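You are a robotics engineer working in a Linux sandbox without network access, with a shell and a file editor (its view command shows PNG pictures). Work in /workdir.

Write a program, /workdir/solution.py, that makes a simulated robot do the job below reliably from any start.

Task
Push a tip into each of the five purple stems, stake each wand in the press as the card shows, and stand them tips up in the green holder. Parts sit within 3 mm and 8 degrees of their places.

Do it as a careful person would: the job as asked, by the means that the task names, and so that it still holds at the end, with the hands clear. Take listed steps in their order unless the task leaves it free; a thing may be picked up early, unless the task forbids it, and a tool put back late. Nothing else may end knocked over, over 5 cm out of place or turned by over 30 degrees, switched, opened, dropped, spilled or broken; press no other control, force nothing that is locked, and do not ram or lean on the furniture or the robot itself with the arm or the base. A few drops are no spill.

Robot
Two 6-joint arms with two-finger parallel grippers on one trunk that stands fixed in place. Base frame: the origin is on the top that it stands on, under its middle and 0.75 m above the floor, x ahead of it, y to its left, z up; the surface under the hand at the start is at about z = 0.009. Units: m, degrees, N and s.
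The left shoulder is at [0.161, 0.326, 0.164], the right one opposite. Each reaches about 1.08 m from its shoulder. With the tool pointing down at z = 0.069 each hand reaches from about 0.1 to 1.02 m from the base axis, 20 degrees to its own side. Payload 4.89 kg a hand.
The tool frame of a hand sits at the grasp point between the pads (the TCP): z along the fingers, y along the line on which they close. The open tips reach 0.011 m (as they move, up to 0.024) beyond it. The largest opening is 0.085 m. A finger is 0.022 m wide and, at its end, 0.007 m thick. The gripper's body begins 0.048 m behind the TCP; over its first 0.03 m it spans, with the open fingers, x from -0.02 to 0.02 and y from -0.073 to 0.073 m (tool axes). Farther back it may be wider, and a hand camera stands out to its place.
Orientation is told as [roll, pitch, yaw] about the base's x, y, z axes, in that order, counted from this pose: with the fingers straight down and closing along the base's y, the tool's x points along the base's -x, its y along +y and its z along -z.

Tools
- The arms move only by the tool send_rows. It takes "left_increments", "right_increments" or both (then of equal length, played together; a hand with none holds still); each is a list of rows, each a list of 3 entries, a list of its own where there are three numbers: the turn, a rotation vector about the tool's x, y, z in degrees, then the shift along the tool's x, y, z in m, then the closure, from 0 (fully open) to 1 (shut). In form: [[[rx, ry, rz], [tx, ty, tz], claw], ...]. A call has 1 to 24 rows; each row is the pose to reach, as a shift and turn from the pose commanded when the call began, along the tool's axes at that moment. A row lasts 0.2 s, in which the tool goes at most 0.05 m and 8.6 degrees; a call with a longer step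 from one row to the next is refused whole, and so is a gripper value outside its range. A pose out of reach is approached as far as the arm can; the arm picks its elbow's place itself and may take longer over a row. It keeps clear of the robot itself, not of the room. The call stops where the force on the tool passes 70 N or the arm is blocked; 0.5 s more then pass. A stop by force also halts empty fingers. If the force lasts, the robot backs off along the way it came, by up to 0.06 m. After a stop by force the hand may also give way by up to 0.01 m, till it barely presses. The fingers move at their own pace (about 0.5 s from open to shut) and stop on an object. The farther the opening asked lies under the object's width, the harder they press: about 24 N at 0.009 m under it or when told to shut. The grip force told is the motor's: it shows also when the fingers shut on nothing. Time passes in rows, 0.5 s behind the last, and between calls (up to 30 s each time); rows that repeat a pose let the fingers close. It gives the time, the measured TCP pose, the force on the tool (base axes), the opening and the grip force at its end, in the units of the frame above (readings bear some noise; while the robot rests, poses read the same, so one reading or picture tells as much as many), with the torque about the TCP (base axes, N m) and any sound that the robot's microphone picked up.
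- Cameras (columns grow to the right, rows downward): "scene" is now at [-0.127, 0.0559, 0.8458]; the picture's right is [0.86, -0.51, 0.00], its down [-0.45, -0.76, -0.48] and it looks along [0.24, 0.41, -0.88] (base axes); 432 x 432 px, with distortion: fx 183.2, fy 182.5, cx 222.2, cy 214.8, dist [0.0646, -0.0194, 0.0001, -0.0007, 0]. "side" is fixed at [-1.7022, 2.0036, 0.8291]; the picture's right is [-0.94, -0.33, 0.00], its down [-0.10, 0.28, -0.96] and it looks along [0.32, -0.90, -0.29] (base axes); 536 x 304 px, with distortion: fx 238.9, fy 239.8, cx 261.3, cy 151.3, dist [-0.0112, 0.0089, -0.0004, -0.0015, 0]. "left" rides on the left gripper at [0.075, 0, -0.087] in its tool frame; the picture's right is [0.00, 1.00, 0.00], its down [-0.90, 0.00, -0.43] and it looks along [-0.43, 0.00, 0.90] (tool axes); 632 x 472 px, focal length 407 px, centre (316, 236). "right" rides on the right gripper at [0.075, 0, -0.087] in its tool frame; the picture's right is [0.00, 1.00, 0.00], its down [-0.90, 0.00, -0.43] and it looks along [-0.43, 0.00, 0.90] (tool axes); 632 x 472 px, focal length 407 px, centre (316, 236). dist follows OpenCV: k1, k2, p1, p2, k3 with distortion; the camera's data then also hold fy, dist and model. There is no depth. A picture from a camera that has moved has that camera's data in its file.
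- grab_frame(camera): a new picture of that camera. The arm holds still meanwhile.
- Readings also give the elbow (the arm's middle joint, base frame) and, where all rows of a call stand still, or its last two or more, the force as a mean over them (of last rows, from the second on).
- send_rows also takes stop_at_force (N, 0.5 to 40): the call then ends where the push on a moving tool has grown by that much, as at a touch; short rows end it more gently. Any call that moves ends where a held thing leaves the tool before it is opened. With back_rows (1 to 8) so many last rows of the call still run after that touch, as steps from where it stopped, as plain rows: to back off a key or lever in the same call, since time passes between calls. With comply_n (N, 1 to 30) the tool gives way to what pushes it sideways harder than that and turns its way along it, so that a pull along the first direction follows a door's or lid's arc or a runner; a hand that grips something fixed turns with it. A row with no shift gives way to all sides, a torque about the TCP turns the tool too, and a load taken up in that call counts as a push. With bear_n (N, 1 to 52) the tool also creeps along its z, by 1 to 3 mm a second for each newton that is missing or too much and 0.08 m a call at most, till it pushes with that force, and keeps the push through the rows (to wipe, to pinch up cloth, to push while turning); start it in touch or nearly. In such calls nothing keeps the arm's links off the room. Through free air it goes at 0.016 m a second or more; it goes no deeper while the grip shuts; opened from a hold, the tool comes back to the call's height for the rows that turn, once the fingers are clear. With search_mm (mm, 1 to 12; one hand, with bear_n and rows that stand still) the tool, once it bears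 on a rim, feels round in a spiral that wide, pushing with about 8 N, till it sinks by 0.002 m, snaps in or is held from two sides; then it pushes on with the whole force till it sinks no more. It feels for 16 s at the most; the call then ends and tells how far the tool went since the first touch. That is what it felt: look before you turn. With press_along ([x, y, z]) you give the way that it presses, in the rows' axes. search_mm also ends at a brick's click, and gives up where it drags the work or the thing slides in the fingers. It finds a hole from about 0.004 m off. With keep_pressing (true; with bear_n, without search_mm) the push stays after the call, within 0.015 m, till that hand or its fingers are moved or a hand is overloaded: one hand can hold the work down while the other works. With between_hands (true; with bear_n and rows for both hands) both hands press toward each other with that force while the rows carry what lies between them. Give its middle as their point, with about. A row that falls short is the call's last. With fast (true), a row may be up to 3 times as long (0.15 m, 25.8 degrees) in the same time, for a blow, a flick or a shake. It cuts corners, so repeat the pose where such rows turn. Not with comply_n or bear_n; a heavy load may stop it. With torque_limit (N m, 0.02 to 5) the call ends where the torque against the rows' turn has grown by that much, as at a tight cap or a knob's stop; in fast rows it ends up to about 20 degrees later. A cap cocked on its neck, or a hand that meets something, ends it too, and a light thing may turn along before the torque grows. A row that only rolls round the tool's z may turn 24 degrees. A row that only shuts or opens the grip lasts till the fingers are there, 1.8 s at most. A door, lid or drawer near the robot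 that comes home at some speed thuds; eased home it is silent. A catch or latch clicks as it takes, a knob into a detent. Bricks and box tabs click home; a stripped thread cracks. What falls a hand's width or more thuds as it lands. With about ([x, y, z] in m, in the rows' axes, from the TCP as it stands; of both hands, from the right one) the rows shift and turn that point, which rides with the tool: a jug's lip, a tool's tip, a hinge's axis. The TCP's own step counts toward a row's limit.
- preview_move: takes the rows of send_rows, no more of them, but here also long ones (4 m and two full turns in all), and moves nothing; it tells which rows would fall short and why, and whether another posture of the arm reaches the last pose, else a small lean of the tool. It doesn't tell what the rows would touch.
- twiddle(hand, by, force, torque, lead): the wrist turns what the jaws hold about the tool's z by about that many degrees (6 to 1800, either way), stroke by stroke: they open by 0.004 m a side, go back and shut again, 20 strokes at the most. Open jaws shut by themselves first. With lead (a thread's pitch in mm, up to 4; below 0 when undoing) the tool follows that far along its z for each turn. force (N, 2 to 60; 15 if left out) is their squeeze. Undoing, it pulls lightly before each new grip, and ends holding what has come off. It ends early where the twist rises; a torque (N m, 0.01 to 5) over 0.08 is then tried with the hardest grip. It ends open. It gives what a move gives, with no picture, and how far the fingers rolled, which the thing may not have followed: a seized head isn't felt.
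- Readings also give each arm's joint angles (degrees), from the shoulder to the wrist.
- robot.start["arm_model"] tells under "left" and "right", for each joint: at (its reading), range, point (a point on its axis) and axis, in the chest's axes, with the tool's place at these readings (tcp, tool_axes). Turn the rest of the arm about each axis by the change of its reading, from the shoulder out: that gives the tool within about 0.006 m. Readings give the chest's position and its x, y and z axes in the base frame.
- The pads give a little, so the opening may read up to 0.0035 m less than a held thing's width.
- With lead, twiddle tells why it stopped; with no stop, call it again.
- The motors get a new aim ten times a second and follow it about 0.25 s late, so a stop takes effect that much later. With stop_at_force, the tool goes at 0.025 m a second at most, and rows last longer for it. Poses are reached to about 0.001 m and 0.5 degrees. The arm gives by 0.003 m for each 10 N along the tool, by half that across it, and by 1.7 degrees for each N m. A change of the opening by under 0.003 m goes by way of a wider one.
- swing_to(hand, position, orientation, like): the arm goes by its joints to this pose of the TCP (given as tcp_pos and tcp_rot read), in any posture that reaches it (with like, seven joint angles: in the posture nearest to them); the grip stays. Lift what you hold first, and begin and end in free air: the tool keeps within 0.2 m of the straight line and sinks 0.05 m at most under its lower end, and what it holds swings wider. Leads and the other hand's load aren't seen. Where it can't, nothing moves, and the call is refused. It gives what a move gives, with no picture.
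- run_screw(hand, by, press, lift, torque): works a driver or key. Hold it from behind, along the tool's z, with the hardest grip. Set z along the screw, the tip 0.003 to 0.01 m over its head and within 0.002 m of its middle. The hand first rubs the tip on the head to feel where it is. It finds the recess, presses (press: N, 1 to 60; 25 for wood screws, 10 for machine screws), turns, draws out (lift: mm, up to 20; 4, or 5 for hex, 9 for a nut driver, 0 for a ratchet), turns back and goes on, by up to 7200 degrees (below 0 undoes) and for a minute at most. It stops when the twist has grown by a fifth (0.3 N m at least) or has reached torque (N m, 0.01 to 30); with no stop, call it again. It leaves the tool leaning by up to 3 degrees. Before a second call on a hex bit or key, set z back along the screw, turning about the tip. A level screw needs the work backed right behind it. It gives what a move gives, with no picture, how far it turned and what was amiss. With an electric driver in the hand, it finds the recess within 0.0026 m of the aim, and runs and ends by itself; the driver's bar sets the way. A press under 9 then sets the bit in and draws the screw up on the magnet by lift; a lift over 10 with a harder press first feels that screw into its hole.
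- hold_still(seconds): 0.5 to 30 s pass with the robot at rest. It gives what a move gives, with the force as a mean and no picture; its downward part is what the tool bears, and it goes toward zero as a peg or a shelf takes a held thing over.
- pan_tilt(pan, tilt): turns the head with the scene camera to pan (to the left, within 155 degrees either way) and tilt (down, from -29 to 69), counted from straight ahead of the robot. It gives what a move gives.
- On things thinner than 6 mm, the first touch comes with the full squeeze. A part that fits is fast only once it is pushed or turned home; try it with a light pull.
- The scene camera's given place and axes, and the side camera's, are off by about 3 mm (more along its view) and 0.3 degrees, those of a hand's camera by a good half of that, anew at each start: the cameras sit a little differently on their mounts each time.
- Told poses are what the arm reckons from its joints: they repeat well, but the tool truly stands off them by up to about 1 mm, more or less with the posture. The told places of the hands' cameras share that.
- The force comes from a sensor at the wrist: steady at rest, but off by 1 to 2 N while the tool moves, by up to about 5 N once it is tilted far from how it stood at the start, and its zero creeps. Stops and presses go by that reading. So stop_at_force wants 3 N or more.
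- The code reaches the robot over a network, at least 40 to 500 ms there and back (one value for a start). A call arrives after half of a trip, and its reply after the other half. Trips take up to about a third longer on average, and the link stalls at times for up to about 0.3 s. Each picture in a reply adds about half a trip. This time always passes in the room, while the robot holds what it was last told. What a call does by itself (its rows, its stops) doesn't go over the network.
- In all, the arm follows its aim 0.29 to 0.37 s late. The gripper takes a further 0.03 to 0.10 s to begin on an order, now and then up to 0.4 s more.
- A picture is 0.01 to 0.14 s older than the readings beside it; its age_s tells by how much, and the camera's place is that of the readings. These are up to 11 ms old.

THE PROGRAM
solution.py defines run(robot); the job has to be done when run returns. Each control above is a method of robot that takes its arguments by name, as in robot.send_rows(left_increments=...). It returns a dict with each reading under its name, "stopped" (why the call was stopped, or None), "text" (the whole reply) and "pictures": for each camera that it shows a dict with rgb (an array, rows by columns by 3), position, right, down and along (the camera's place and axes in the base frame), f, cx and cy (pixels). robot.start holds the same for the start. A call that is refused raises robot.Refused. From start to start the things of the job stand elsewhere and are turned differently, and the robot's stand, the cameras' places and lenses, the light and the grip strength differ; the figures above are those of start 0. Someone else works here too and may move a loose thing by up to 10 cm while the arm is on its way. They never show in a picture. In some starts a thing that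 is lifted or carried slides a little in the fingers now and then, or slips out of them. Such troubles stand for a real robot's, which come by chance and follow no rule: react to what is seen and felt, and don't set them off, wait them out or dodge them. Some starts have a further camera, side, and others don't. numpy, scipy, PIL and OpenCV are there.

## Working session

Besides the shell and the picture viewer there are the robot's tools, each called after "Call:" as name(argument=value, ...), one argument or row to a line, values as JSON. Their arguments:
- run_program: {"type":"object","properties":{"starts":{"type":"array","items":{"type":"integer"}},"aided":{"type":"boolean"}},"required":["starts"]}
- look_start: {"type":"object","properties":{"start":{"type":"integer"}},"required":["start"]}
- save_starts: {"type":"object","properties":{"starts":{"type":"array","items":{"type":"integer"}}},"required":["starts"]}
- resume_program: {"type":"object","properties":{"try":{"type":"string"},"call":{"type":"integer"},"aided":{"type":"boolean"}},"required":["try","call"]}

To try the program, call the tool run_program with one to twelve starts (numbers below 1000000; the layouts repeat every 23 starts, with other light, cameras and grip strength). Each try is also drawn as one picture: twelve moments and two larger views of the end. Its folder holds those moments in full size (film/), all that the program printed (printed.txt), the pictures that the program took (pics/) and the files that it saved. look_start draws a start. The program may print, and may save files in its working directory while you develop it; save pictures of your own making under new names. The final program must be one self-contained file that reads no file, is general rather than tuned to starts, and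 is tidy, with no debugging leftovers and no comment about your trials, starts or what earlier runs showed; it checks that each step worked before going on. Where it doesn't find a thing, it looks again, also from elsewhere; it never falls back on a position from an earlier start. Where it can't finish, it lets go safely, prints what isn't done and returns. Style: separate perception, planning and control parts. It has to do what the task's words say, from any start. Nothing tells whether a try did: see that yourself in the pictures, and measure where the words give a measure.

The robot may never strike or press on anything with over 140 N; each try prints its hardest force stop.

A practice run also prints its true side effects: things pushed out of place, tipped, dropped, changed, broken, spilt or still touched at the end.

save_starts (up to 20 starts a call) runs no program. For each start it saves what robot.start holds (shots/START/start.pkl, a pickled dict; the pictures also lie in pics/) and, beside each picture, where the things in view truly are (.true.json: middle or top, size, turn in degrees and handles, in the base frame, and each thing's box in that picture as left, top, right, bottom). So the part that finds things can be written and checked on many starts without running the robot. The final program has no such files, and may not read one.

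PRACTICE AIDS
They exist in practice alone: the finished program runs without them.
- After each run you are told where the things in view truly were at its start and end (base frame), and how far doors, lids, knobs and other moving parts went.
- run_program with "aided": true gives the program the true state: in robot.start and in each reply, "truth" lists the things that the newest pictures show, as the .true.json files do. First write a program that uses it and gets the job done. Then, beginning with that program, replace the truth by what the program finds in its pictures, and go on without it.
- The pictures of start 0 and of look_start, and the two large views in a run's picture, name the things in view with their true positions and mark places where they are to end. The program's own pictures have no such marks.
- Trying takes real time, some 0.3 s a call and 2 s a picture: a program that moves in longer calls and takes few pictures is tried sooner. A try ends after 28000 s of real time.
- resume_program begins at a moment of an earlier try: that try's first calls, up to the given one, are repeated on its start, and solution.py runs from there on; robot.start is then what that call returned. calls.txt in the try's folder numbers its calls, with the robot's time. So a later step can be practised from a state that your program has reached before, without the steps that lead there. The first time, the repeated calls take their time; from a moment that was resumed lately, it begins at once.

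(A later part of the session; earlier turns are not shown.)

```bash
cd /workdir && cat src/42_skills.py
```

```text
class Handler:
    """Takes parts up and puts them in their places. Each step checks its outcome and raises a setback if it failed."""

    def __init__(self, mover):
        self.mover, self.hand, self.world = mover, mover.hand, mover.world

    def see(self, part, rod):
        """Looks whether the stem is at this rod and notes where exactly."""
        for view in self.mover.glances():
            view = view if self.world.in_press(rod) else view.screen(self.world.station)
            found = refit_stem(view, rod, part.length == WAND_LEN)
            part.rod, part.lost = found or rod, found is None
            if found:
                return
        raise Setback("a stem isn't where it should be")

    def hover(self, part, transfer):
        """Brings the open fingers over the part and looks at it once more. Gives the pose in which to grip it."""
        mover, hand, opening, planned = self.mover, self.hand, transfer.grip.opening, part.rod
        if hand.gap > opening + 0.004:
            hand.grip(opening)
        above = raised(transfer.pick, HOVER, transfer.approach)
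        mover.go(above)
        if part.length == TIP_LEN:
            hand.grip(0, opening)
        else:
            if abs(hand.gap - opening) > 0.001:
                hand.grip(opening)
            if not transfer.grip.frees or shows(mover.look().screen(self.world.station), planned):
                self.see(part, planned)
        if norm(hand.aim.p - above.p) > 0.001:
            mover.go(above)
        return carried(transfer.pick, planned, part.rod)

    def pick(self, part, transfer):
        mover, hand, grip, way = self.mover, self.hand, transfer.grip, transfer.approach
        log("pick", self.world.station.local(part.rod.foot).round(3), part.rod.axis.round(2), gd(grip), "->", transfer.target and self.world.station.local(transfer.target.foot).round(3), round(transfer.cost, 2))  # dev
        part.failed_grips.append(transfer.pick)
        hand.heard = ""
        pose = self.hover(part, transfer)
        mover.move(raised(pose, 0.03, way))
        if mover.move(pose, step=0.005, rest=1, stop_at_force=5) or self.feel_ground(part):
            log("   met", ((hand.pose.p - pose.p) * 1000).round(1), hand.force)  # dev
            if (hand.pose.p - pose.p) @ unit(way) > 0.001:
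                self.back_off(part, transfer, "the fingers met something on their way")
            mover.move(raised(hand.aim, 0.0007, way), rest=1)
        if not self.close_on(part, grip):
            self.back_off(part, transfer, "the fingers didn't get the part")
        log("   gap", hand.gap, ((hand.pose.p - pose.p) * 1000).round(2), hand.reading("grasp_force"))  # dev
        meant, got = (part.rod.moved(tool.inverse()) for tool in (pose, hand.pose))
        mover.part, mover.hold = part, Rod(np.where(Y, meant.foot, got.foot), unit(np.where(Y, meant.axis, got.axis)))
        if grip.frees and mover.move(raised(hand.aim, 0.005, way), step=0.002, stop_at_force=15):
            mover.forget()
            self.back_off(part, transfer, "the part doesn't come free")
        mover.withdraw((0.002, 0.005, 0.009, 0.014, 0.022, 0.03), way)
        part.failed_grips.pop()

    def feel_ground(self, part):
        """Lowers the fingers on to what a fallen tip lies on, as it is too thin to be gripped by sight alone."""
        return part.length == TIP_LEN and abs(part.rod.axis[2]) < 0.3 and self.mover.move(
            self.hand.aim.shifted(-0.0035 * Z), step=0.0005, stop_at_force=3)

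    def close_on(self, part, grip):
        """Closes the fingers. Tells whether they have the part; one that is only being freed may lie askew."""
        hand = self.hand
        if part.length != TIP_LEN:
            hand.squeeze()
        elif self.world.stands_in(part, "black"):
            hand.pinch(grip.width, grip.opening)
        else:
            hand.nip()
        askew = 0.0015 < hand.gap < 0.008 if part.length == TIP_LEN else -0.002 + grip.width < hand.gap < 0.026
        return -0.002 < hand.gap - grip.width < 0.003 or (grip.frees and askew)

    def back_off(self, part, transfer, reason):
        if self.hand.closure > 1 - (transfer.grip.opening - 0.001) / FULL_GAP:
            self.hand.grip(transfer.grip.opening)
        self.mover.move(raised(self.hand.aim, HOVER, transfer.approach))
        part.lost = True
        raise Setback(reason)

    def bring(self, transfer, height):
        """Carries the held stem to so far above its target and sees how it sits in the fingers. Gives the view."""
        mover = self.mover
        mover.go(raised(transfer.place, height))
        view = mover.look()
        mover.hold, slid = fit_held_stem(view, mover.hold, mover.part.length == WAND_LEN)
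        if slid or abs(self.hand.gap - transfer.grip.width) > 0.003:
            raise Setback("the part has slid in the fingers")
        return view

    def placing_pose(self, transfer, target):
        """The pose near the planned one that puts the part on the target, as it now sits in the fingers."""
        pose = carried(transfer.place, self.mover.hold.moved(transfer.place), target, transfer.place.R[:, 1])
        if min(self.mover.planner(transfer.grip.opening).rooms(pose)) < -0.0015:
            raise Setback("the part sits too badly in the fingers")
        return pose

    def release(self, opening):
        self.hand.grip(opening)
        self.mover.forget()
        self.mover.withdraw((0.004, 0.012, 0.024, 0.036, HOVER, HOVER, HOVER))

    def feel_in(self, pose, height, slack, offsets):
        """Lowers the part from this height to the pose, at one offset after another, till it gets within the slack."""
        mover, goal = self.mover, pose.apply(self.mover.hold.foot)
        for offset in offsets:
            mover.line_up(pose.shifted(height * Z + offset), 0.0006)
            touched = mover.move(self.hand.aim.shifted((goal - mover.foot()) * Z), step=0.001, stop_at_force=4)
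            log("   down", touched, ((mover.foot() - goal) * 1000).round(2), self.hand.force)  # dev
            if not touched or mover.foot()[2] < goal[2] + slack or "snap" in self.hand.heard:
                return True
        return False

    def stand(self, part, transfer, colour):
        """Stands the stem or wand in a hole of the rack."""
        hole = min(self.world.holes(colour), key=lambda rod: norm(rod.foot - transfer.target.foot))
        self.pick(part, transfer)
        shift = fixture_shift(self.bring(transfer, 0.022), self.world.station, colour)
        target = Rod(transfer.target.foot + shift, Z)
        pose = self.placing_pose(transfer, target)
        rim = RACK_TOP - target.foot[2]
        if not self.feel_in(pose, rim + 0.002, rim - 0.003, probes(0.0012)):
            raise Setback("the cap doesn't go into the hole")
        self.release(transfer.grip.opening)
        self.see(part, hole)
        if not self.world.stands_in(part, colour):
            part.lost = True
            raise Setback("the cap doesn't sit in the hole")

    def lay_aside(self, part, transfer):
        """Lays the part on a clear spot; where it comes to rest is left to be seen."""
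        self.pick(part, transfer)
        self.mover.go(raised(transfer.place, 0.022))
        self.mover.move(transfer.place, step=0.003, stop_at_force=4)
        self.release(transfer.grip.opening)

    def fish(self, part, transfer):
        """Draws the part out of a tight spot, however it then sits in the fingers, and sets it down."""
        self.pick(part, transfer)
        self.mover.hold = squared(self.mover.hold)
        self.put_down()

    def push_tip(self, tip, stem, transfer):
        """Pushes the tip home in the stem. One that slips out of the fingers right over the stem may be in it."""
        self.pick(tip, transfer)
        try:
            self.insert(stem, transfer)
        except Slip:
            if norm((tip.rod.foot - stem.rod.foot)[:2]) > 0.005:
                raise
        if "snap" not in self.hand.heard:
            self.push_harder(transfer)
        self.release(transfer.grip.opening)
        if "snap" not in self.hand.heard:
            raise Setback("the tip didn't snap home")
        self.world.tips.remove(tip)
        stem.length, stem.attempts = WAND_LEN, 0

    def insert(self, stem, transfer):
        """The held tip comes straight down from high up, as it may have slid in the fingers."""
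        mover, hand = self.mover, self.hand
        mover.go(raised(transfer.place, 0.026))
        self.see(stem, stem.rod)
        pose = self.placing_pose(transfer, Rod(stem.rod.at(STEM_LEN - SHANK_LEN), Z))
        mover.line_up(pose.shifted((SHANK_LEN + 0.014) * Z), 0.0005)
        mover.move(hand.aim.shifted(-0.012 * Z), step=0.002, stop_at_force=4)
        if "snap" not in hand.heard and not self.feel_in(pose.shifted(0.0025 * Z), 0.0055, 0.0015, probes(0.0009)):
            raise Setback("the tip doesn't go into the stem")
        mover.move(hand.aim.shifted(-0.0075 * Z), step=0.0007, stop_at_force=10)
        log("   home", ((hand.pose.p - pose.p) * 1000).round(2), hand.force, hand.heard)  # dev

    def push_harder(self, transfer):
        """Takes the tip that sticks in the stem anew, with the full squeeze, and pushes it on."""
        mover, hand, pose = self.mover, self.hand, raised(transfer.place, 0.003)
        hand.grip(transfer.grip.opening)
        mover.forget()
        if not mover.move(pose, step=0.003, rest=1, stop_at_force=4):
            hand.nip()
            hand.squeeze()
            if hand.gap > 0.003:
                mover.move(pose.shifted(-0.008 * Z), step=0.0007, stop_at_force=15)
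        log("   harder", hand.gap, ((hand.pose.p - pose.p) * 1000).round(2), hand.force, hand.heard)  # dev

    def stake(self, wand, transfer):
        """Takes the wand through its one stroke. It is held meanwhile, as a loose one may jump out of the groove."""
        self.pick(wand, transfer)
        shift = fixture_shift(self.bring(transfer, HOVER), self.world.station, "press")
        self.bring(transfer, 0.014)
        press, groove = self.world.station.shifted(shift), self.world.groove()
        self.lay_in_groove(transfer, press, Rod(transfer.target.foot + shift, transfer.target.axis))
        self.slide_to_stop(Rod(groove.foot + shift, groove.axis))
        self.strike(wand, press)
        self.release(transfer.grip.opening)
        self.see(wand, groove)

    def lay_in_groove(self, transfer, press, target):
        """Lowers the wand into the left groove till the fingers are just above the trigger."""
        pose = self.placing_pose(transfer, target)
        pose = raised(pose, 0.0012 - height_over_trigger(press.inverse() * pose))
        offsets = [step * press.R[:, 1] for step in (0, -0.0008, 0.0008, -0.0016, 0.0016)]
        if not self.feel_in(pose, 0.008, 0.0015, offsets):
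            raise Setback("the wand doesn't go into the groove")

    def slide_to_stop(self, groove):
        """Slides the wand forward till its tip is felt to bear on the stop, just where it should."""
        mover, hand, rest = self.mover, self.hand, self.hand.force
        short = (groove.foot - mover.foot()) @ groove.axis
        for step in [(short + 0.0008) * groove.axis - 0.001 * Z] + [0.0006 * groove.axis] * 6:
            mover.move(hand.aim.shifted(step), step=0.0007, rest=1, stop_at_force=12)
            log("   stop", ((mover.foot() - groove.foot) * 1000).round(2), (hand.force - rest).round(1))  # dev
            if (rest - hand.force) @ groove.axis > 3.5 and -0.001 < (mover.foot() - groove.foot) @ groove.axis < 0.003:
                return
        mover.part.short += (mover.foot() - groove.foot) @ groove.axis > 0.003
        raise Setback("the tip doesn't meet the stop")

    def strike(self, wand, press):
        """Presses the trigger with the fingers till it clicks, and lets it up again."""
        mover, hand, start = self.mover, self.hand, self.hand.aim
        height, hand.heard = height_over_trigger(press.inverse() * hand.pose), ""
        for depth in np.arange(0.0022, 0.007, 0.0006):
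            stop = hand.move(raised(start, -height - depth), step=0.0007, stop_at_force=15)
            log("   strike", round(depth * 1000, 1), round(1000 * height_over_trigger(press.inverse() * hand.pose), 1), hand.force, hand.heard, live(hand.reply, press))  # dev
            wand.staked = "click" in hand.heard or height_over_trigger(press.inverse() * hand.pose) < -0.0013
            mover.check(stop)
            if "click" in hand.heard or hand.force[2] > 20:
                break
        mover.move(raised(start, 0.0005 - height).shifted(-0.0008 * press.R[:, 0]), step=0.001, rest=1)
        if not wand.staked:
            raise Setback("the trigger doesn't go down")

    def put_down(self):
        """Sets whatever is held down gently, on a clear spot if one can be reached."""
        mover, hand = self.mover, self.hand
        poses = self.world.setting_down(mover.planner(hand.gap + 0.010), hand.aim, mover.part, mover.hold)
        if not any(mover.reach(pose) for pose in itertools.islice(poses, 6)):
            print("No clear spot is within reach; the part is set down where it is.")
        depth = mover.hold.moved(hand.aim).at(np.array([0, mover.part.length]))[:, 2].min() + 0.005
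        hand.shift(-depth * Z, step=0.002, stop_at_force=4)
        self.release(min(hand.gap + 0.010, FULL_GAP))
```

```bash
cd /workdir && cat src/10_head.py src/32_world.py src/41_mover.py
```

```text
"""Tip, stake and rack five lip-gloss wands.

Parts: dimensions, geometry, perception, planning, control, the job.
Lengths are in metres; angles are in degrees unless they are joint angles.
"""
import contextlib
import copy
import functools
import itertools
import time
from dataclasses import dataclass, field, replace
from typing import Callable

import cv2
import numpy as np
from scipy import ndimage
from scipy.optimize import differential_evolution, linear_sum_assignment
from scipy.spatial.transform import Rotation

# ======================================================================
# Dimensions
# ======================================================================

X, Y, Z = np.eye(3)
WANDS = 5

# A stem is a cap with a hollow shaft; a tip is a head on a shank.
CAP_R, CAP_LEN = 0.009, 0.021
SHAFT_R, STEM_LEN = 0.00275, 0.054
HEAD_R, HEAD_LEN = 0.0027, 0.022
SHANK_R, SHANK_LEN = 0.0012, 0.006
TIP_LEN = HEAD_LEN + SHANK_LEN
WAND_LEN = STEM_LEN + HEAD_LEN

# The station in its own frame: origin on the bench under the anvil, x toward the stop.
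RACK_Y = {"yellow": 0.285, "black": 0.355, "green": -0.285}
HOLE_X = -0.024 + 0.042 * np.arange(WANDS)
RACK_X, RACK_HALF, RACK_TOP = (-0.045, 0.165), 0.017, 0.020
HOLE_FLOOR = 0.011
PLATE_TOP, ANVIL_HALF, ANVIL_TOP = 0.010, (0.009, 0.040), 0.051
GROOVE_Y, GROOVE_Z, GROOVE_HALF = 0.015, 0.0457, 0.0037
STOP_X, STOP_HALF, STOP_TOP = 0.0255, 0.022, 0.065
TRIGGER_X, TRIGGER_Y, TRIGGER_TOP = (-0.049, -0.025), (-0.021, 0.027), 0.037
BENCH_EDGE = 0.43
LEVELS = (0, PLATE_TOP, RACK_TOP)
CARD_FOOT, CARD_HALF, CARD_RISE = (0.25, 0.225), 0.18, (0.137, 0.238)
CARD_LINE = (0.008, 0.164, 0.0245)  # the left end of its red line, from the middle of its foot

# Boxes are (x0, x1, y0, y1, z0, z1); tubes are (radius, points).
PRESS_BOXES = [
    (-0.062, 0.124, -0.160, 0.160, 0, PLATE_TOP),
    (-ANVIL_HALF[0], ANVIL_HALF[0], -ANVIL_HALF[1], ANVIL_HALF[1], 0, ANVIL_TOP),
    (STOP_X, STOP_X + 0.005, -STOP_HALF, STOP_HALF, 0, STOP_TOP),
    (STOP_X, 0.110, -0.020, 0.020, 0, 0.022),
    (*TRIGGER_X, *TRIGGER_Y, 0, TRIGGER_TOP),
    (0.168, 0.248, -0.035, 0.035, 0, 0.042),
]
MIRRORED_BOXES = [
    (-0.032, 0.032, 0.080, 0.104, 0, 0.078),
    (-0.058, 0.058, 0.080, 0.104, 0, 0.028),
    (-0.024, 0.024, 0.104, 0.155, 0.02, 0.071),
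    (-0.047, 0.021, 0.216, 0.221, 0, 0.068),
    (-0.047, -0.042, 0.135, 0.221, 0, 0.068),
]
MIRRORED_TUBES = [
    (0.006, [(0, 0.070, GROOVE_Z), (0, 0.080, GROOVE_Z)]),
    (0.001, [(0, 0.040, GROOVE_Z), (0, 0.070, GROOVE_Z)]),
    (0.0128, [(0, 0.155, GROOVE_Z), (0, 0.181, GROOVE_Z)]),
    (0.0098, [(0, 0.181, GROOVE_Z), (0, 0.206, GROOVE_Z)]),
    (0.005, [(0, 0.218, GROOVE_Z), (0, 0.223, GROOVE_Z)]),
    (0.009, [(0.019, 0.115, 0.07), (0.019, 0.115, 0.102)]),
    (0.009, [(0.019, 0.146, 0.07), (0.019, 0.146, 0.102)]),
    (0.006, [(0.019, 0.146, 0.080), (0.057, 0.171, 0.085), (0.093, 0.171, 0.087), (0.126, 0.162, 0.078),
             (0.150, 0.143, 0.067), (0.176, 0.100, 0.050), (0.191, 0.065, 0.036), (0.197, 0.035, 0.026)]),
    (0.006, [(0.019, 0.115, 0.080), (0.056, 0.140, 0.084), (0.078, 0.142, 0.088), (0.107, 0.137, 0.085),
             (0.132, 0.127, 0.074), (0.151, 0.103, 0.059), (0.167, 0.071, 0.040), (0.177, 0.035, 0.026)]),
]
SUPPLY_TUBES = [
    (0.006, [(0.207, -0.043, 0.012), (0.221, -0.066, 0.011), (0.229, -0.090, 0.007), (0.208, -0.138, 0.005),
             (0.200, -0.164, 0.009), (0.202, -0.180, 0.014), (0.211, -0.197, 0.018), (0.232, -0.200, 0.016)]),
    (0.006, [(0.296, -0.199, 0.013), (0.321, -0.199, 0.008), (0.352, -0.206, 0.004)]),
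]
ROOM_BOXES = [
    (-0.45, 0.45, -2.0, 0.6, -0.1, 0),
    (0.37, 0.60, -2.0, 2.0, 0, 2.0),
    (0.198, 0.270, -0.212, -0.188, 0.036, 0.054),
    (0.230, 0.300, -0.214, -0.186, 0, 0.054),
    (0.235, 0.285, -0.232, -0.168, 0, 0.008),
    (-0.09, 0.25, -1.2, -0.32, 0, 0.030),
    (-0.07, 0.18, -1.2, -0.48, 0, 0.090),
    (0.20, 0.40, -1.2, -0.47, 0, 0.300),
]

# The gripper.
FULL_GAP = 0.085
PAD_HALF, PAD_THICK, PAD_LEN = 0.011, 0.007, 0.0375
TOOL_DOWN = np.diag([-1.0, 1.0, -1.0])


# ======================================================================
# Geometry
# ======================================================================

def norm(v):
    return np.linalg.norm(v, axis=-1)


def unit(v):
    v = np.asarray(v, float)
    return v / np.maximum(norm(v), 1e-12)[..., None]


def lattice(*ranges):
    return np.array(list(itertools.product(*ranges)), float)


def heading(angle):
    return np.array([np.cos(np.radians(angle)), np.sin(np.radians(angle)), 0.0])


def bearing_of(v):
    return np.degrees(np.arctan2(v[1], v[0]))


def turn(axis, angle):
    return Rotation.from_rotvec(unit(axis) * np.radians(angle)).as_matrix()


def angle_between(a, b):
    return np.degrees(np.arccos(np.clip(unit(a) @ unit(b), -1, 1)))


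def across(axis):
    """Two unit vectors square to the axis and to each other; the first is level unless the axis is upright."""
    first = unit(np.cross(axis, X) if abs(axis[2]) > 0.9 else np.cross(Z, axis))
    return first, np.cross(axis, first)


@dataclass(frozen=True, eq=False)
class Pose:
    p: np.ndarray
    R: np.ndarray

    def apply(self, points):
        return np.asarray(points, float) @ self.R.T + self.p

    def local(self, points):
        return (np.asarray(points, float) - self.p) @ self.R

    def inverse(self):
        return Pose(-self.p @ self.R, self.R.T)

    def __mul__(self, other):
        return Pose(self.apply(other.p), self.R @ other.R)

    def shifted(self, shift):
        return Pose(self.p + shift, self.R)

    def rotvec(self):
        return Rotation.from_matrix(self.R).as_rotvec(degrees=True)

    @staticmethod
    def of(numbers):
        """From a shift and a rotation vector."""
        return Pose(np.array(numbers[:3], float), Rotation.from_rotvec(numbers[3:], degrees=True).as_matrix())


def between(start, goal, share):
    twist = Rotation.from_rotvec(share * (start.inverse() * goal).rotvec(), degrees=True)
    return Pose(start.p + share * (goal.p - start.p), start.R @ twist.as_matrix())


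def straight_line(start, goal, step=0.006):
    return [between(start, goal, share) for share in np.linspace(0, 1, 2 + int(norm(goal.p - start.p) / step))]


@dataclass(frozen=True, eq=False)
class Rod:
    """Where a stem, a tip or a wand is: the middle of its lower end, and the way it points."""
    foot: np.ndarray
    axis: np.ndarray

    def at(self, length):
        return self.foot + np.multiply.outer(length, self.axis)

    def moved(self, pose):
        return Rod(pose.apply(self.foot), pose.R @ self.axis)

    @property
    def lean(self):
        return angle_between(self.axis, Z)


def rod_frame(rod):
    """The frame with z along the rod; where that isn't upright, x is level and y points up."""
    return Pose(rod.foot, np.column_stack([*across(rod.axis), rod.axis]))


CAMERA_MOUNT = Pose(np.array([0.075, 0.0, -0.087]), turn(Y, -25.5) @ turn(Z, 90))


def finger_reach(gap):
    """How far the finger ends lie beyond the TCP at this opening."""
    return np.sqrt(0.0575 ** 2 - (gap / 2 - 0.0057) ** 2) - 0.033


def segment_distance(points, starts, ends):
    """Distances from n points to m segments, n by m."""
    along = ends - starts
    offset = points[:, None] - starts
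    share = np.clip((offset * along).sum(-1) / np.maximum((along * along).sum(-1), 1e-12), 0, 1)
    return norm(offset - share[..., None] * along)


def press_boxes():
    return PRESS_BOXES + MIRRORED_BOXES + [(a, b, -d, -c, e, f) for a, b, c, d, e, f in MIRRORED_BOXES]


def press_tubes(station):
    """Capsules (start, end, radius) round the pins, the cylinders and the hoses."""
    tubes = SUPPLY_TUBES + MIRRORED_TUBES + [(radius, np.multiply(way, (1, -1, 1))) for radius, way in MIRRORED_TUBES]
    return [(station.apply(a), station.apply(b), radius) for radius, way in tubes for a, b in zip(way, way[1:])]


def box_distance(points, boxes):
    """Signed distances from n points to m upright boxes, n by m."""
    out = np.maximum(boxes[:, 0::2] - points[:, None], points[:, None] - boxes[:, 1::2])
    return norm(np.maximum(out, 0)) + np.minimum(out.max(-1), 0)


@dataclass(eq=False)
class Part:
    rod: Rod
    length: float
    staked: bool = False
    lost: bool = False
    attempts: int = 0
    dead_ends: int = 0
    short: int = 0  # how often the wand was too short for the stop
    failed_grips: list = field(default_factory=list)


def reclaim(parts, rods):
    """Puts the lost ones of the parts at the nearest of the rods. Gives the rods that are left over."""
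    lost = [part for part in parts if part.lost]
    distances = np.reshape([norm(rod.foot - part.rod.foot) for part in lost for rod in rods], (len(lost), len(rods)))
    rows, columns = linear_sum_assignment(distances)
    for row, column in zip(rows, columns):
        lost[row].rod, lost[row].lost = rods[column], False
    return [rod for column, rod in enumerate(rods) if column not in columns]


class World:
    """What is known of the station and the parts."""

    THINKING_TIME = 25  # seconds for finding a spot to lay a part on

    def __init__(self, arm, station, body):
        self.arm, self.body = arm, body
        self.station, self.card = station, station * Pose(np.r_[CARD_FOOT, 0] - 0.04 * X, np.eye(3))
        self.stems, self.tips, self.stem_count = [], [], WANDS
        self.seeds = itertools.count()

    def all_known(self):
        return len(self.stems) == self.stem_count and not any(part.lost for part in self.stems + self.tips)

    def give_up_lost(self):
        self.stems, self.tips = ([part for part in parts if not part.lost] for parts in (self.stems, self.tips))
        self.stem_count = len(self.stems)

    def rack(self, colour):
        return self.station * Pose(RACK_Y[colour] * Y, np.eye(3))

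    def holes(self, colour):
        """Where parts stand in the rack."""
        floor = RACK_TOP - SHANK_LEN if colour == "black" else HOLE_FLOOR
        return [Rod(self.rack(colour).apply((x, 0, floor)), Z) for x in HOLE_X]

    def groove(self):
        """Where a wand lies in the press."""
        return Rod(np.array([STOP_X - WAND_LEN, GROOVE_Y, GROOVE_Z]), X).moved(self.station)

    def stands_in(self, part, colour):
        return not part.lost and part.rod.lean < 6 and any(
            norm(part.rod.foot - hole.foot) < 0.003 for hole in self.holes(colour))

    def finished(self, part):
        return part.staked and self.stands_in(part, "green")

    def in_press(self, rod):
        groove = self.groove()
        return norm(rod.foot - groove.foot) < 0.012 and angle_between(rod.axis, groove.axis) < 12

    def capsules(self, *without):
        return [capsule for part in self.stems + self.tips if part not in without and not part.lost
                for capsule in part_capsules(part.rod, part.length)]

    def obstacles(self, *without):
        return Obstacles(self.station, self.card, self.body + self.capsules(*without))

    def free_holes(self, colour, without=None):
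        others = Capsules(self.body + self.capsules(without))
        return [hole for hole in self.holes(colour) if others.distance(hole.at([0.012, 0.025])).min() > CAP_R + 0.002]

    def standing(self, holes):
        """The goal of standing a stem or a wand in one of the holes, rather an early one."""
        def targets(grip):
            short = max(RACK_TOP - HOLE_FLOOR + 0.0015 - grip.fingers[:, 2].min(), 0.0015)
            return [(Rod(hole.at(short), Z), 0.25 * k) for k, hole in enumerate(holes)]

        return Goal(lambda rod: cap_grips() if self.in_press(rod) else shaft_grips(rod), targets)

    def laying(self):
        """The goal of holding a wand over the groove, tip down and a little short of the stop."""
        rod = Rod(self.groove().at(-0.0025) + 0.008 * Z, self.station.R @ turn(Y, 2) @ X)
        return Goal(lambda _: staking_grips(), lambda _: [(rod, 0)])

    @staticmethod
    def tipping(hole):
        """The goal of pushing a tip into a stem that stands in this hole."""
        return Goal(tip_grips, lambda grip: [(Rod(hole.at(STEM_LEN - SHANK_LEN), Z), 0)])

    def supposing(self, stem, hole):
        """The world as it would be with the stem in this hole."""
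        world = copy.copy(self)
        world.stems = [replace(part, rod=hole) if part is stem else part for part in self.stems]
        return world

    def takes_fallen_tip(self, stem, hole):
        """Whether there is room at this hole for the slanted hand that brings a tip which has lain flat."""
        obstacles, goal = self.supposing(stem, hole).obstacles(), self.tipping(hole)
        return any(Planner(self.arm, obstacles, grip.opening).cost(pose) < 1.5
                   for grip in goal.grips(Rod(hole.foot, X))
                   for target, _ in goal.targets(grip) for pose in grip.poses(target))

    def plan(self, start, part, goal):
        return plan_transfer(self.arm, self.obstacles(part), start, part.rod, goal, part.failed_grips)

    def clear_spots(self, part):
        """Places on the bench where the part can lie with room round it, the roomiest first."""
        obstacles, spots = self.obstacles(part), []
        places = self.station.apply(
            lattice(np.arange(-0.16, 0.23, 0.03), np.arange(-0.24, BENCH_EDGE - 0.07, 0.02), [0.024]))
        places = places[(obstacles.distance(places) > 0.0238) & (norm((places - self.arm.base)[:, :2]) > 0.18)]
        height = 0.001 + (HEAD_R if part.length == TIP_LEN else CAP_R)
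        for place, angle in itertools.product(places, range(0, 360, 30)):
            rod = Rod(place - 0.015 * heading(angle), heading(angle))
            if obstacles.distance(rod.at(np.linspace(0, part.length, 5))).min() > 0.0238:
                room = obstacles.distance(rod.at([-0.03, 0.03, 0.09]) + 0.056 * Z).min()
                spots.append((room - 0.05 * norm(place - part.rod.foot), Rod(np.r_[rod.foot[:2], height], rod.axis)))
        return [rod for _, rod in sorted(spots, key=lambda spot: -spot[0])]

    def plan_freeing(self, start, part, goal):
        """A transfer that lays the part where it can be taken up for the goal, or at least be gripped with ease."""
        def easiest(grips):
            return sorted(grips, key=lambda grip: grip.cost)[:8]

        lying, spots = Rod(np.zeros(3), X), self.clear_spots(part)
        direct, handy = easiest(goal.grips(lying)), easiest(loose_grips(lying, part.length))
        return (self.plan(start, part, self.freeing(start, part, spots, Goal(lambda _: direct, goal.targets)))
                or self.plan(start, part, self.freeing(start, part, spots, Goal(lambda _: handy))))

    def plan_fishing(self, part):
        return plan_fishing(self.arm, self.obstacles(part), part.rod, part.length, next(self.seeds))

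    def freeing(self, start, part, spots, sequel):
        """The goal of laying the part on one of the spots from which it can be taken on to the sequel."""
        obstacles, deadline = self.obstacles(part), time.process_time() + self.THINKING_TIME

        @functools.lru_cache(None)
        def onward(spot):
            transfer = plan_transfer(self.arm, obstacles, start, Rod(spot.foot - 0.001 * Z, spot.axis), sequel)
            return transfer.cost if transfer else np.inf

        def targets(grip):
            planner = Planner(self.arm, obstacles, grip.opening)
            reached = (spot for spot in itertools.takewhile(lambda _: time.process_time() < deadline, spots)
                       if any(planner.cost(pose) < 1 for pose in grip.poses(spot, [0])))
            useful = (spot for spot in itertools.islice(reached, 60) if onward(spot) < 3)
            return [(spot, 0.3 * onward(spot)) for spot in itertools.islice(useful, 2)]

        return Goal(lambda rod: loose_grips(rod, part.length), targets)

    def setting_down(self, planner, start, part, hold):
        """Poses that have the held part, tilted as it is, a little above a clear spot."""
        rod = hold.moved(start)
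        for spot in self.clear_spots(part):
            pose = Pose(start.p, turn(Z, bearing_of(spot.axis) - bearing_of(rod.axis)) @ start.R)
            ends = hold.moved(pose).at(np.array([0, part.length]))
            pose = pose.shifted(np.r_[(spot.at(part.length / 2) - ends.mean(0))[:2], 0.03 - ends[:, 2].min()])
            if planner.cost(pose.shifted(-0.012 * Z)) < 1:
                yield pose

    def reserved_grip(self, start, part, loose):
        """Of the grips that would get the stem if the other loose ones were gone, the best, as a transfer."""
        obstacles = self.obstacles(*loose)
        return (plan_transfer(self.arm, obstacles, start, part.rod, Goal(shaft_grips))
                or plan_transfer(self.arm, obstacles, start, part.rod, Goal(lambda rod: loose_grips(rod, STEM_LEN))))

    def harmless_holes(self, part, reserved):
        """The free yellow holes in which the stem would be least in the way of the reserved grips."""
        def harm(hole):
            obstacles = Obstacles(self.station, self.card, part_capsules(hole, STEM_LEN))
            costs = [Planner(self.arm, obstacles, transfer.grip.opening).cost(transfer.pick, transfer.approach)
                     for other, transfer in reserved.items() if transfer and other is not part]
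            return costs.count(np.inf)

        harms = {hole: harm(hole) for hole in self.free_holes("yellow", part)}
        return [hole for hole in harms if harms[hole] == min(harms.values())]

    def plan_racking(self, start, loose):
        """Which of the loose stems to move next, and how. Those in tight spots go first, while there is most room."""
        reserved = {part: self.reserved_grip(start, part, loose) for part in loose}
        order = sorted(filter(reserved.get, loose),
                       key=lambda part: part.attempts - reserved[part].cost - part.rod.lean / 45)
        for part in order:
            goal = self.standing(self.harmless_holes(part, reserved))
            transfer = (self.plan_freeing if reserved[part].grip.frees else self.plan)(start, part, goal)
            if transfer and (transfer.grip.frees or transfer.cost < reserved[part].cost + 1.3):
                return part, transfer
        for plan, part in itertools.product((self.plan, self.plan_freeing), order):
            transfer = plan(start, part, self.standing(self.free_holes("yellow", part)))
            if transfer:
                return part, transfer
        return loose[0], None


class Mover:
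    """Moves the hand, with what it holds, among the things of the world, and takes its pictures."""

    def __init__(self, hand, world):
        self.hand, self.world = hand, world
        self.mount = CAMERA_MOUNT
        self.part = self.hold = None

    def planner(self, gap=None, caution=0.0):
        load = part_capsules(self.hold, self.part.length) if self.part else ()
        return Planner(self.world.arm, self.world.obstacles(self.part), gap or self.hand.gap, load, caution)

    def check(self, stop=None):
        """Passes a touch on, and raises a setback if the part has left the fingers or the arm was blocked."""
        if self.part and (stop == "loss" or self.hand.gap < 0.0015):
            self.forget()
            raise Slip("the part slipped out of the fingers")
        if stop in ("block", "limit"):
            raise Setback("the arm was blocked")
        return stop == "touch"

    def forget(self):
        """The part that was held is left to be seen anew."""
        if self.part:
            self.part.rod, self.part.lost = self.hold.moved(self.hand.pose), True
        self.part = self.hold = None

    def reach(self, goal):
        """Goes to the pose if there is a free way to it; a wider one, if the robot finds it too near to itself."""
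        for caution in (0, 0.006, 0.012):
            legs = self.planner(caution=caution).way(self.hand.aim, goal)
            stop = legs and self.hand.follow(legs, 0.022 if self.part else 0.035)
            if stop != "limit":
                self.check(stop)
                return bool(legs)
        return False

    def go(self, goal):
        if not self.reach(goal):
            raise Setback("there is no free way")

    def move(self, pose, **options):
        return self.check(self.hand.move(pose, **options))

    def withdraw(self, rises, way=Z):
        """Takes the hand away by these distances in turn, as far as there is room for the held part."""
        planner, start = self.planner(), self.hand.aim
        least = min(planner.load_room(start), 0) - 0.001
        poses = (raised(start, rise, way) for rise in rises)
        self.check(self.hand.send(list(itertools.takewhile(lambda pose: planner.load_room(pose) > least, poses))))

    def foot(self):
        """Where the lower end of the held part is."""
        return self.hand.pose.apply(self.hold.foot)

    def line_up(self, pose, tolerance):
        """Comes down to the pose, always in the same way, till the joints' friction is made up for."""
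        goal = pose.apply(self.hold.foot)
        for _ in range(4):
            start = pose.shifted((0.001, 0.001, 0.004))
            rows = spaced([self.hand.aim, start], 0.012, 4.0) + [start] + spaced([start, pose], 0.002, 4.0) + [pose]
            self.check(self.hand.send(rows))
            miss = goal - self.foot()
            log("   line", (miss * 1000).round(2))  # dev
            if norm(miss[:2]) < tolerance:
                break
            pose = pose.shifted(0.85 * miss)

    def look(self):
        picture = self.hand.robot.grab_frame(camera=self.hand.side)["pictures"][self.hand.side]
        view = View(picture, self.hand.pose, self.hand.gap)
        view.camera = view.tool * self.mount
        record(self, picture, view)  # dev
        return view

    def look_at(self, target, bearing, tilt, distance):
        """A list with one view of a point of the station, or an empty one where the arm finds no pose for it."""
        station = self.world.station
        poses = self.planner(FULL_GAP).lookouts(station.apply(target), bearing + station.rotvec()[2], tilt, distance)
        if not any(self.reach(pose) for pose in itertools.islice(poses, 5)):
            return []
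        if self.hand.closure > 0:
            self.hand.grip(FULL_GAP)
        return [self.look()]

    def glances(self):
        """Views from where the hand is, and then from a little way off."""
        start = self.hand.aim
        yield self.look()
        for shift in ((0, 0.03, -0.01), (0, -0.03, -0.01), (0, 0, -0.04), (-0.04, 0, -0.03)):
            pose = start.shifted(start.R @ shift)
            if self.planner().clearance(pose) > 0.005 and self.reach(pose):
                yield self.look()


class Surveyor:
    """Takes the views from which the station, the camera's mount and the parts are found."""

    # Each look is a point of the station, and the camera's bearing, tilt and distance from it.
    ROUND = [((0.08, 0.30, 0.02), 180, 25, 0.30), ((0.06, 0.29, 0.02), 135, 42, 0.21),
             ((0.03, 0.30, 0.02), 90, 25, 0.28), ((0.03, 0.30, 0.02), 0, 25, 0.27), ((0.05, 0.31, 0.02), -90, 25, 0.27)]
    GREEN = ((0.06, -0.285, 0.02), 90, 25, 0.22)

    def __init__(self, mover):
        self.mover, self.world = mover, mover.world
        self.swings = itertools.cycle((0, 40, -40, 110, -110))

    def survey(self):
        mover, world = self.mover, self.world
        green = mover.look_at(*self.GREEN)
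        views = [view for look in self.ROUND for view in mover.look_at(*look)]
        world.station = sight_station(green + views) or world.station
        rack = self._calibrate(views, green, world.rack("yellow"), 2.0)
        holder, support = fit_fixture(green, "green", world.rack("green"), (0.006, 0.001, 0.0002, 0.3),
                                      (20, 10, 4, 2)) if green else (None, 0)
        if support < 0.5:
            raise Setback("the green holder isn't to be seen")
        left = unit((rack.p - holder.p) * (1, 1, 0))
        self._calibrate(views, green, Pose(rack.p * (1, 1, 0), np.c_[np.cross(left, Z), left, Z]), 0.02)
        world.card = find_card(views, world.station) or world.card
        world.stems, world.tips = [], [Part(hole, TIP_LEN) for hole in world.holes("black")]
        self.update(views)

    def _calibrate(self, views, others, rack, turn_spread):
        mount, rack, support = calibrate(views, rack, turn_spread) if len(views) > 2 else (None, None, 0)
        if support < 0.6:
            raise Setback("the yellow rack isn't to be seen")
        log("calibrated", rack.p.round(4), round(support, 2), ((CAMERA_MOUNT.inverse() * mount).p * 1000).round(2))  # dev
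        self.mover.mount, self.world.station = mount, rack * Pose(-RACK_Y["yellow"] * Y, np.eye(3))
        for view in views + others:
            view.camera = view.tool * mount
        return rack

    def update(self, views):
        """Matches the stems and tips in these views with the known ones."""
        views = [view.screen(self.world.station) for view in views]
        self._update_stems(views)
        self._update_tips(views)

    def _update_stems(self, views):
        """A known stem that doesn't show counts as moved only if one too many shows elsewhere."""
        world = self.world
        found = find_stems(views, world.card, any(part.length == WAND_LEN for part in world.stems))
        known = [part for part in world.stems if not part.lost]
        new = [rod for rod in found
               if all(norm(rod.at(CAP_LEN / 2) - part.rod.at(CAP_LEN / 2)) > CAP_R for part in known)]
        for part in self.absent(views, known)[:max(len(known) + len(new) - world.stem_count, 0)]:
            part.lost = True
        world.stems += [Part(rod, STEM_LEN) for rod in reclaim(world.stems, new)[:world.stem_count - len(world.stems)]]

    def absent(self, views, parts):
        """Those of the stems at whose places the views show no purple, the clearest case first."""
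        shadows = [Shadow(view, self.world.card) for view in views]
        votes = {part: sum(shadow.vote(part.rod) for shadow in shadows) for part in parts}
        return sorted((part for part in parts if votes[part] < -1.2), key=votes.get)

    def _update_tips(self, views):
        world = self.world

        def support(hole, unseen):
            return fit_tip(views, hole, (0.0003,) * 3 + (0.5,) * 3, RACK_TOP + 0.001)[1].support(unseen=unseen)

        for tip in world.tips:
            tip.lost |= world.stands_in(tip, "black") and support(tip.rod, 1) < 0.15
        if any(tip.lost for tip in world.tips):
            reclaim(world.tips, [hole for hole in world.free_holes("black") if support(hole, 0) > 0.6])
        if any(tip.lost for tip in world.tips):
            fixtures = Obstacles(world.station, world.card, world.body)
            reclaim(world.tips, [rod for rod in find_tips(views, world.body + world.capsules())
                                 if fixtures.distance(rod.at([0.018, TIP_LEN])).min() > 0.0005])

    def lookout_spots(self):
        """Points of the station to look at: where a lost part was last, and then all over the bench."""
        world, tried = self.world, set()
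        spots = list(np.r_[lattice((-0.10, 0.04, 0.18), (0.37, 0.23, 0.07, -0.09, -0.25, -0.39), [0.01]),
                           lattice([0.30], (-0.05, -0.25), [0.01])])
        centre = RACK_Y["yellow"] * Y
        while spots:
            lost = [part for part in world.stems + world.tips if part.lost]
            lasts = {part: world.station.local(part.rod.foot) * (1, 1, 0) + 0.01 * Z for part in lost}
            untried = [part for part in lost if part not in tried]
            tried.update(untried[:1])
            spots.sort(key=lambda spot: min(norm(spot - last) for last in list(lasts.values()) or [centre]))
            yield lasts[untried[0]] if untried else spots.pop(0)

    def search(self):
        """Looks over the bench till all parts are known. Each search looks from other sides than the one before."""
        swing = next(self.swings)
        for spot in self.lookout_spots():
            if self.world.all_known() or self.mover.hand.overdue:
                return
            self.update([view for bearing, tilt in ((0, 15), (70, 30), (-70, 30))
                         for view in self.mover.look_at(spot, bearing + swing, tilt, 0.24)])

    def inspect(self):
        """Looks whether the finished wands still stand in the green holder, and so takes the hand away from them."""
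        views = [view for bearing in (60, 120) for view in self.mover.look_at(self.GREEN[0], bearing, 35, 0.28)]
        for part in self.absent(views, [part for part in self.world.stems if self.world.stands_in(part, "green")]):
            part.lost = True
```

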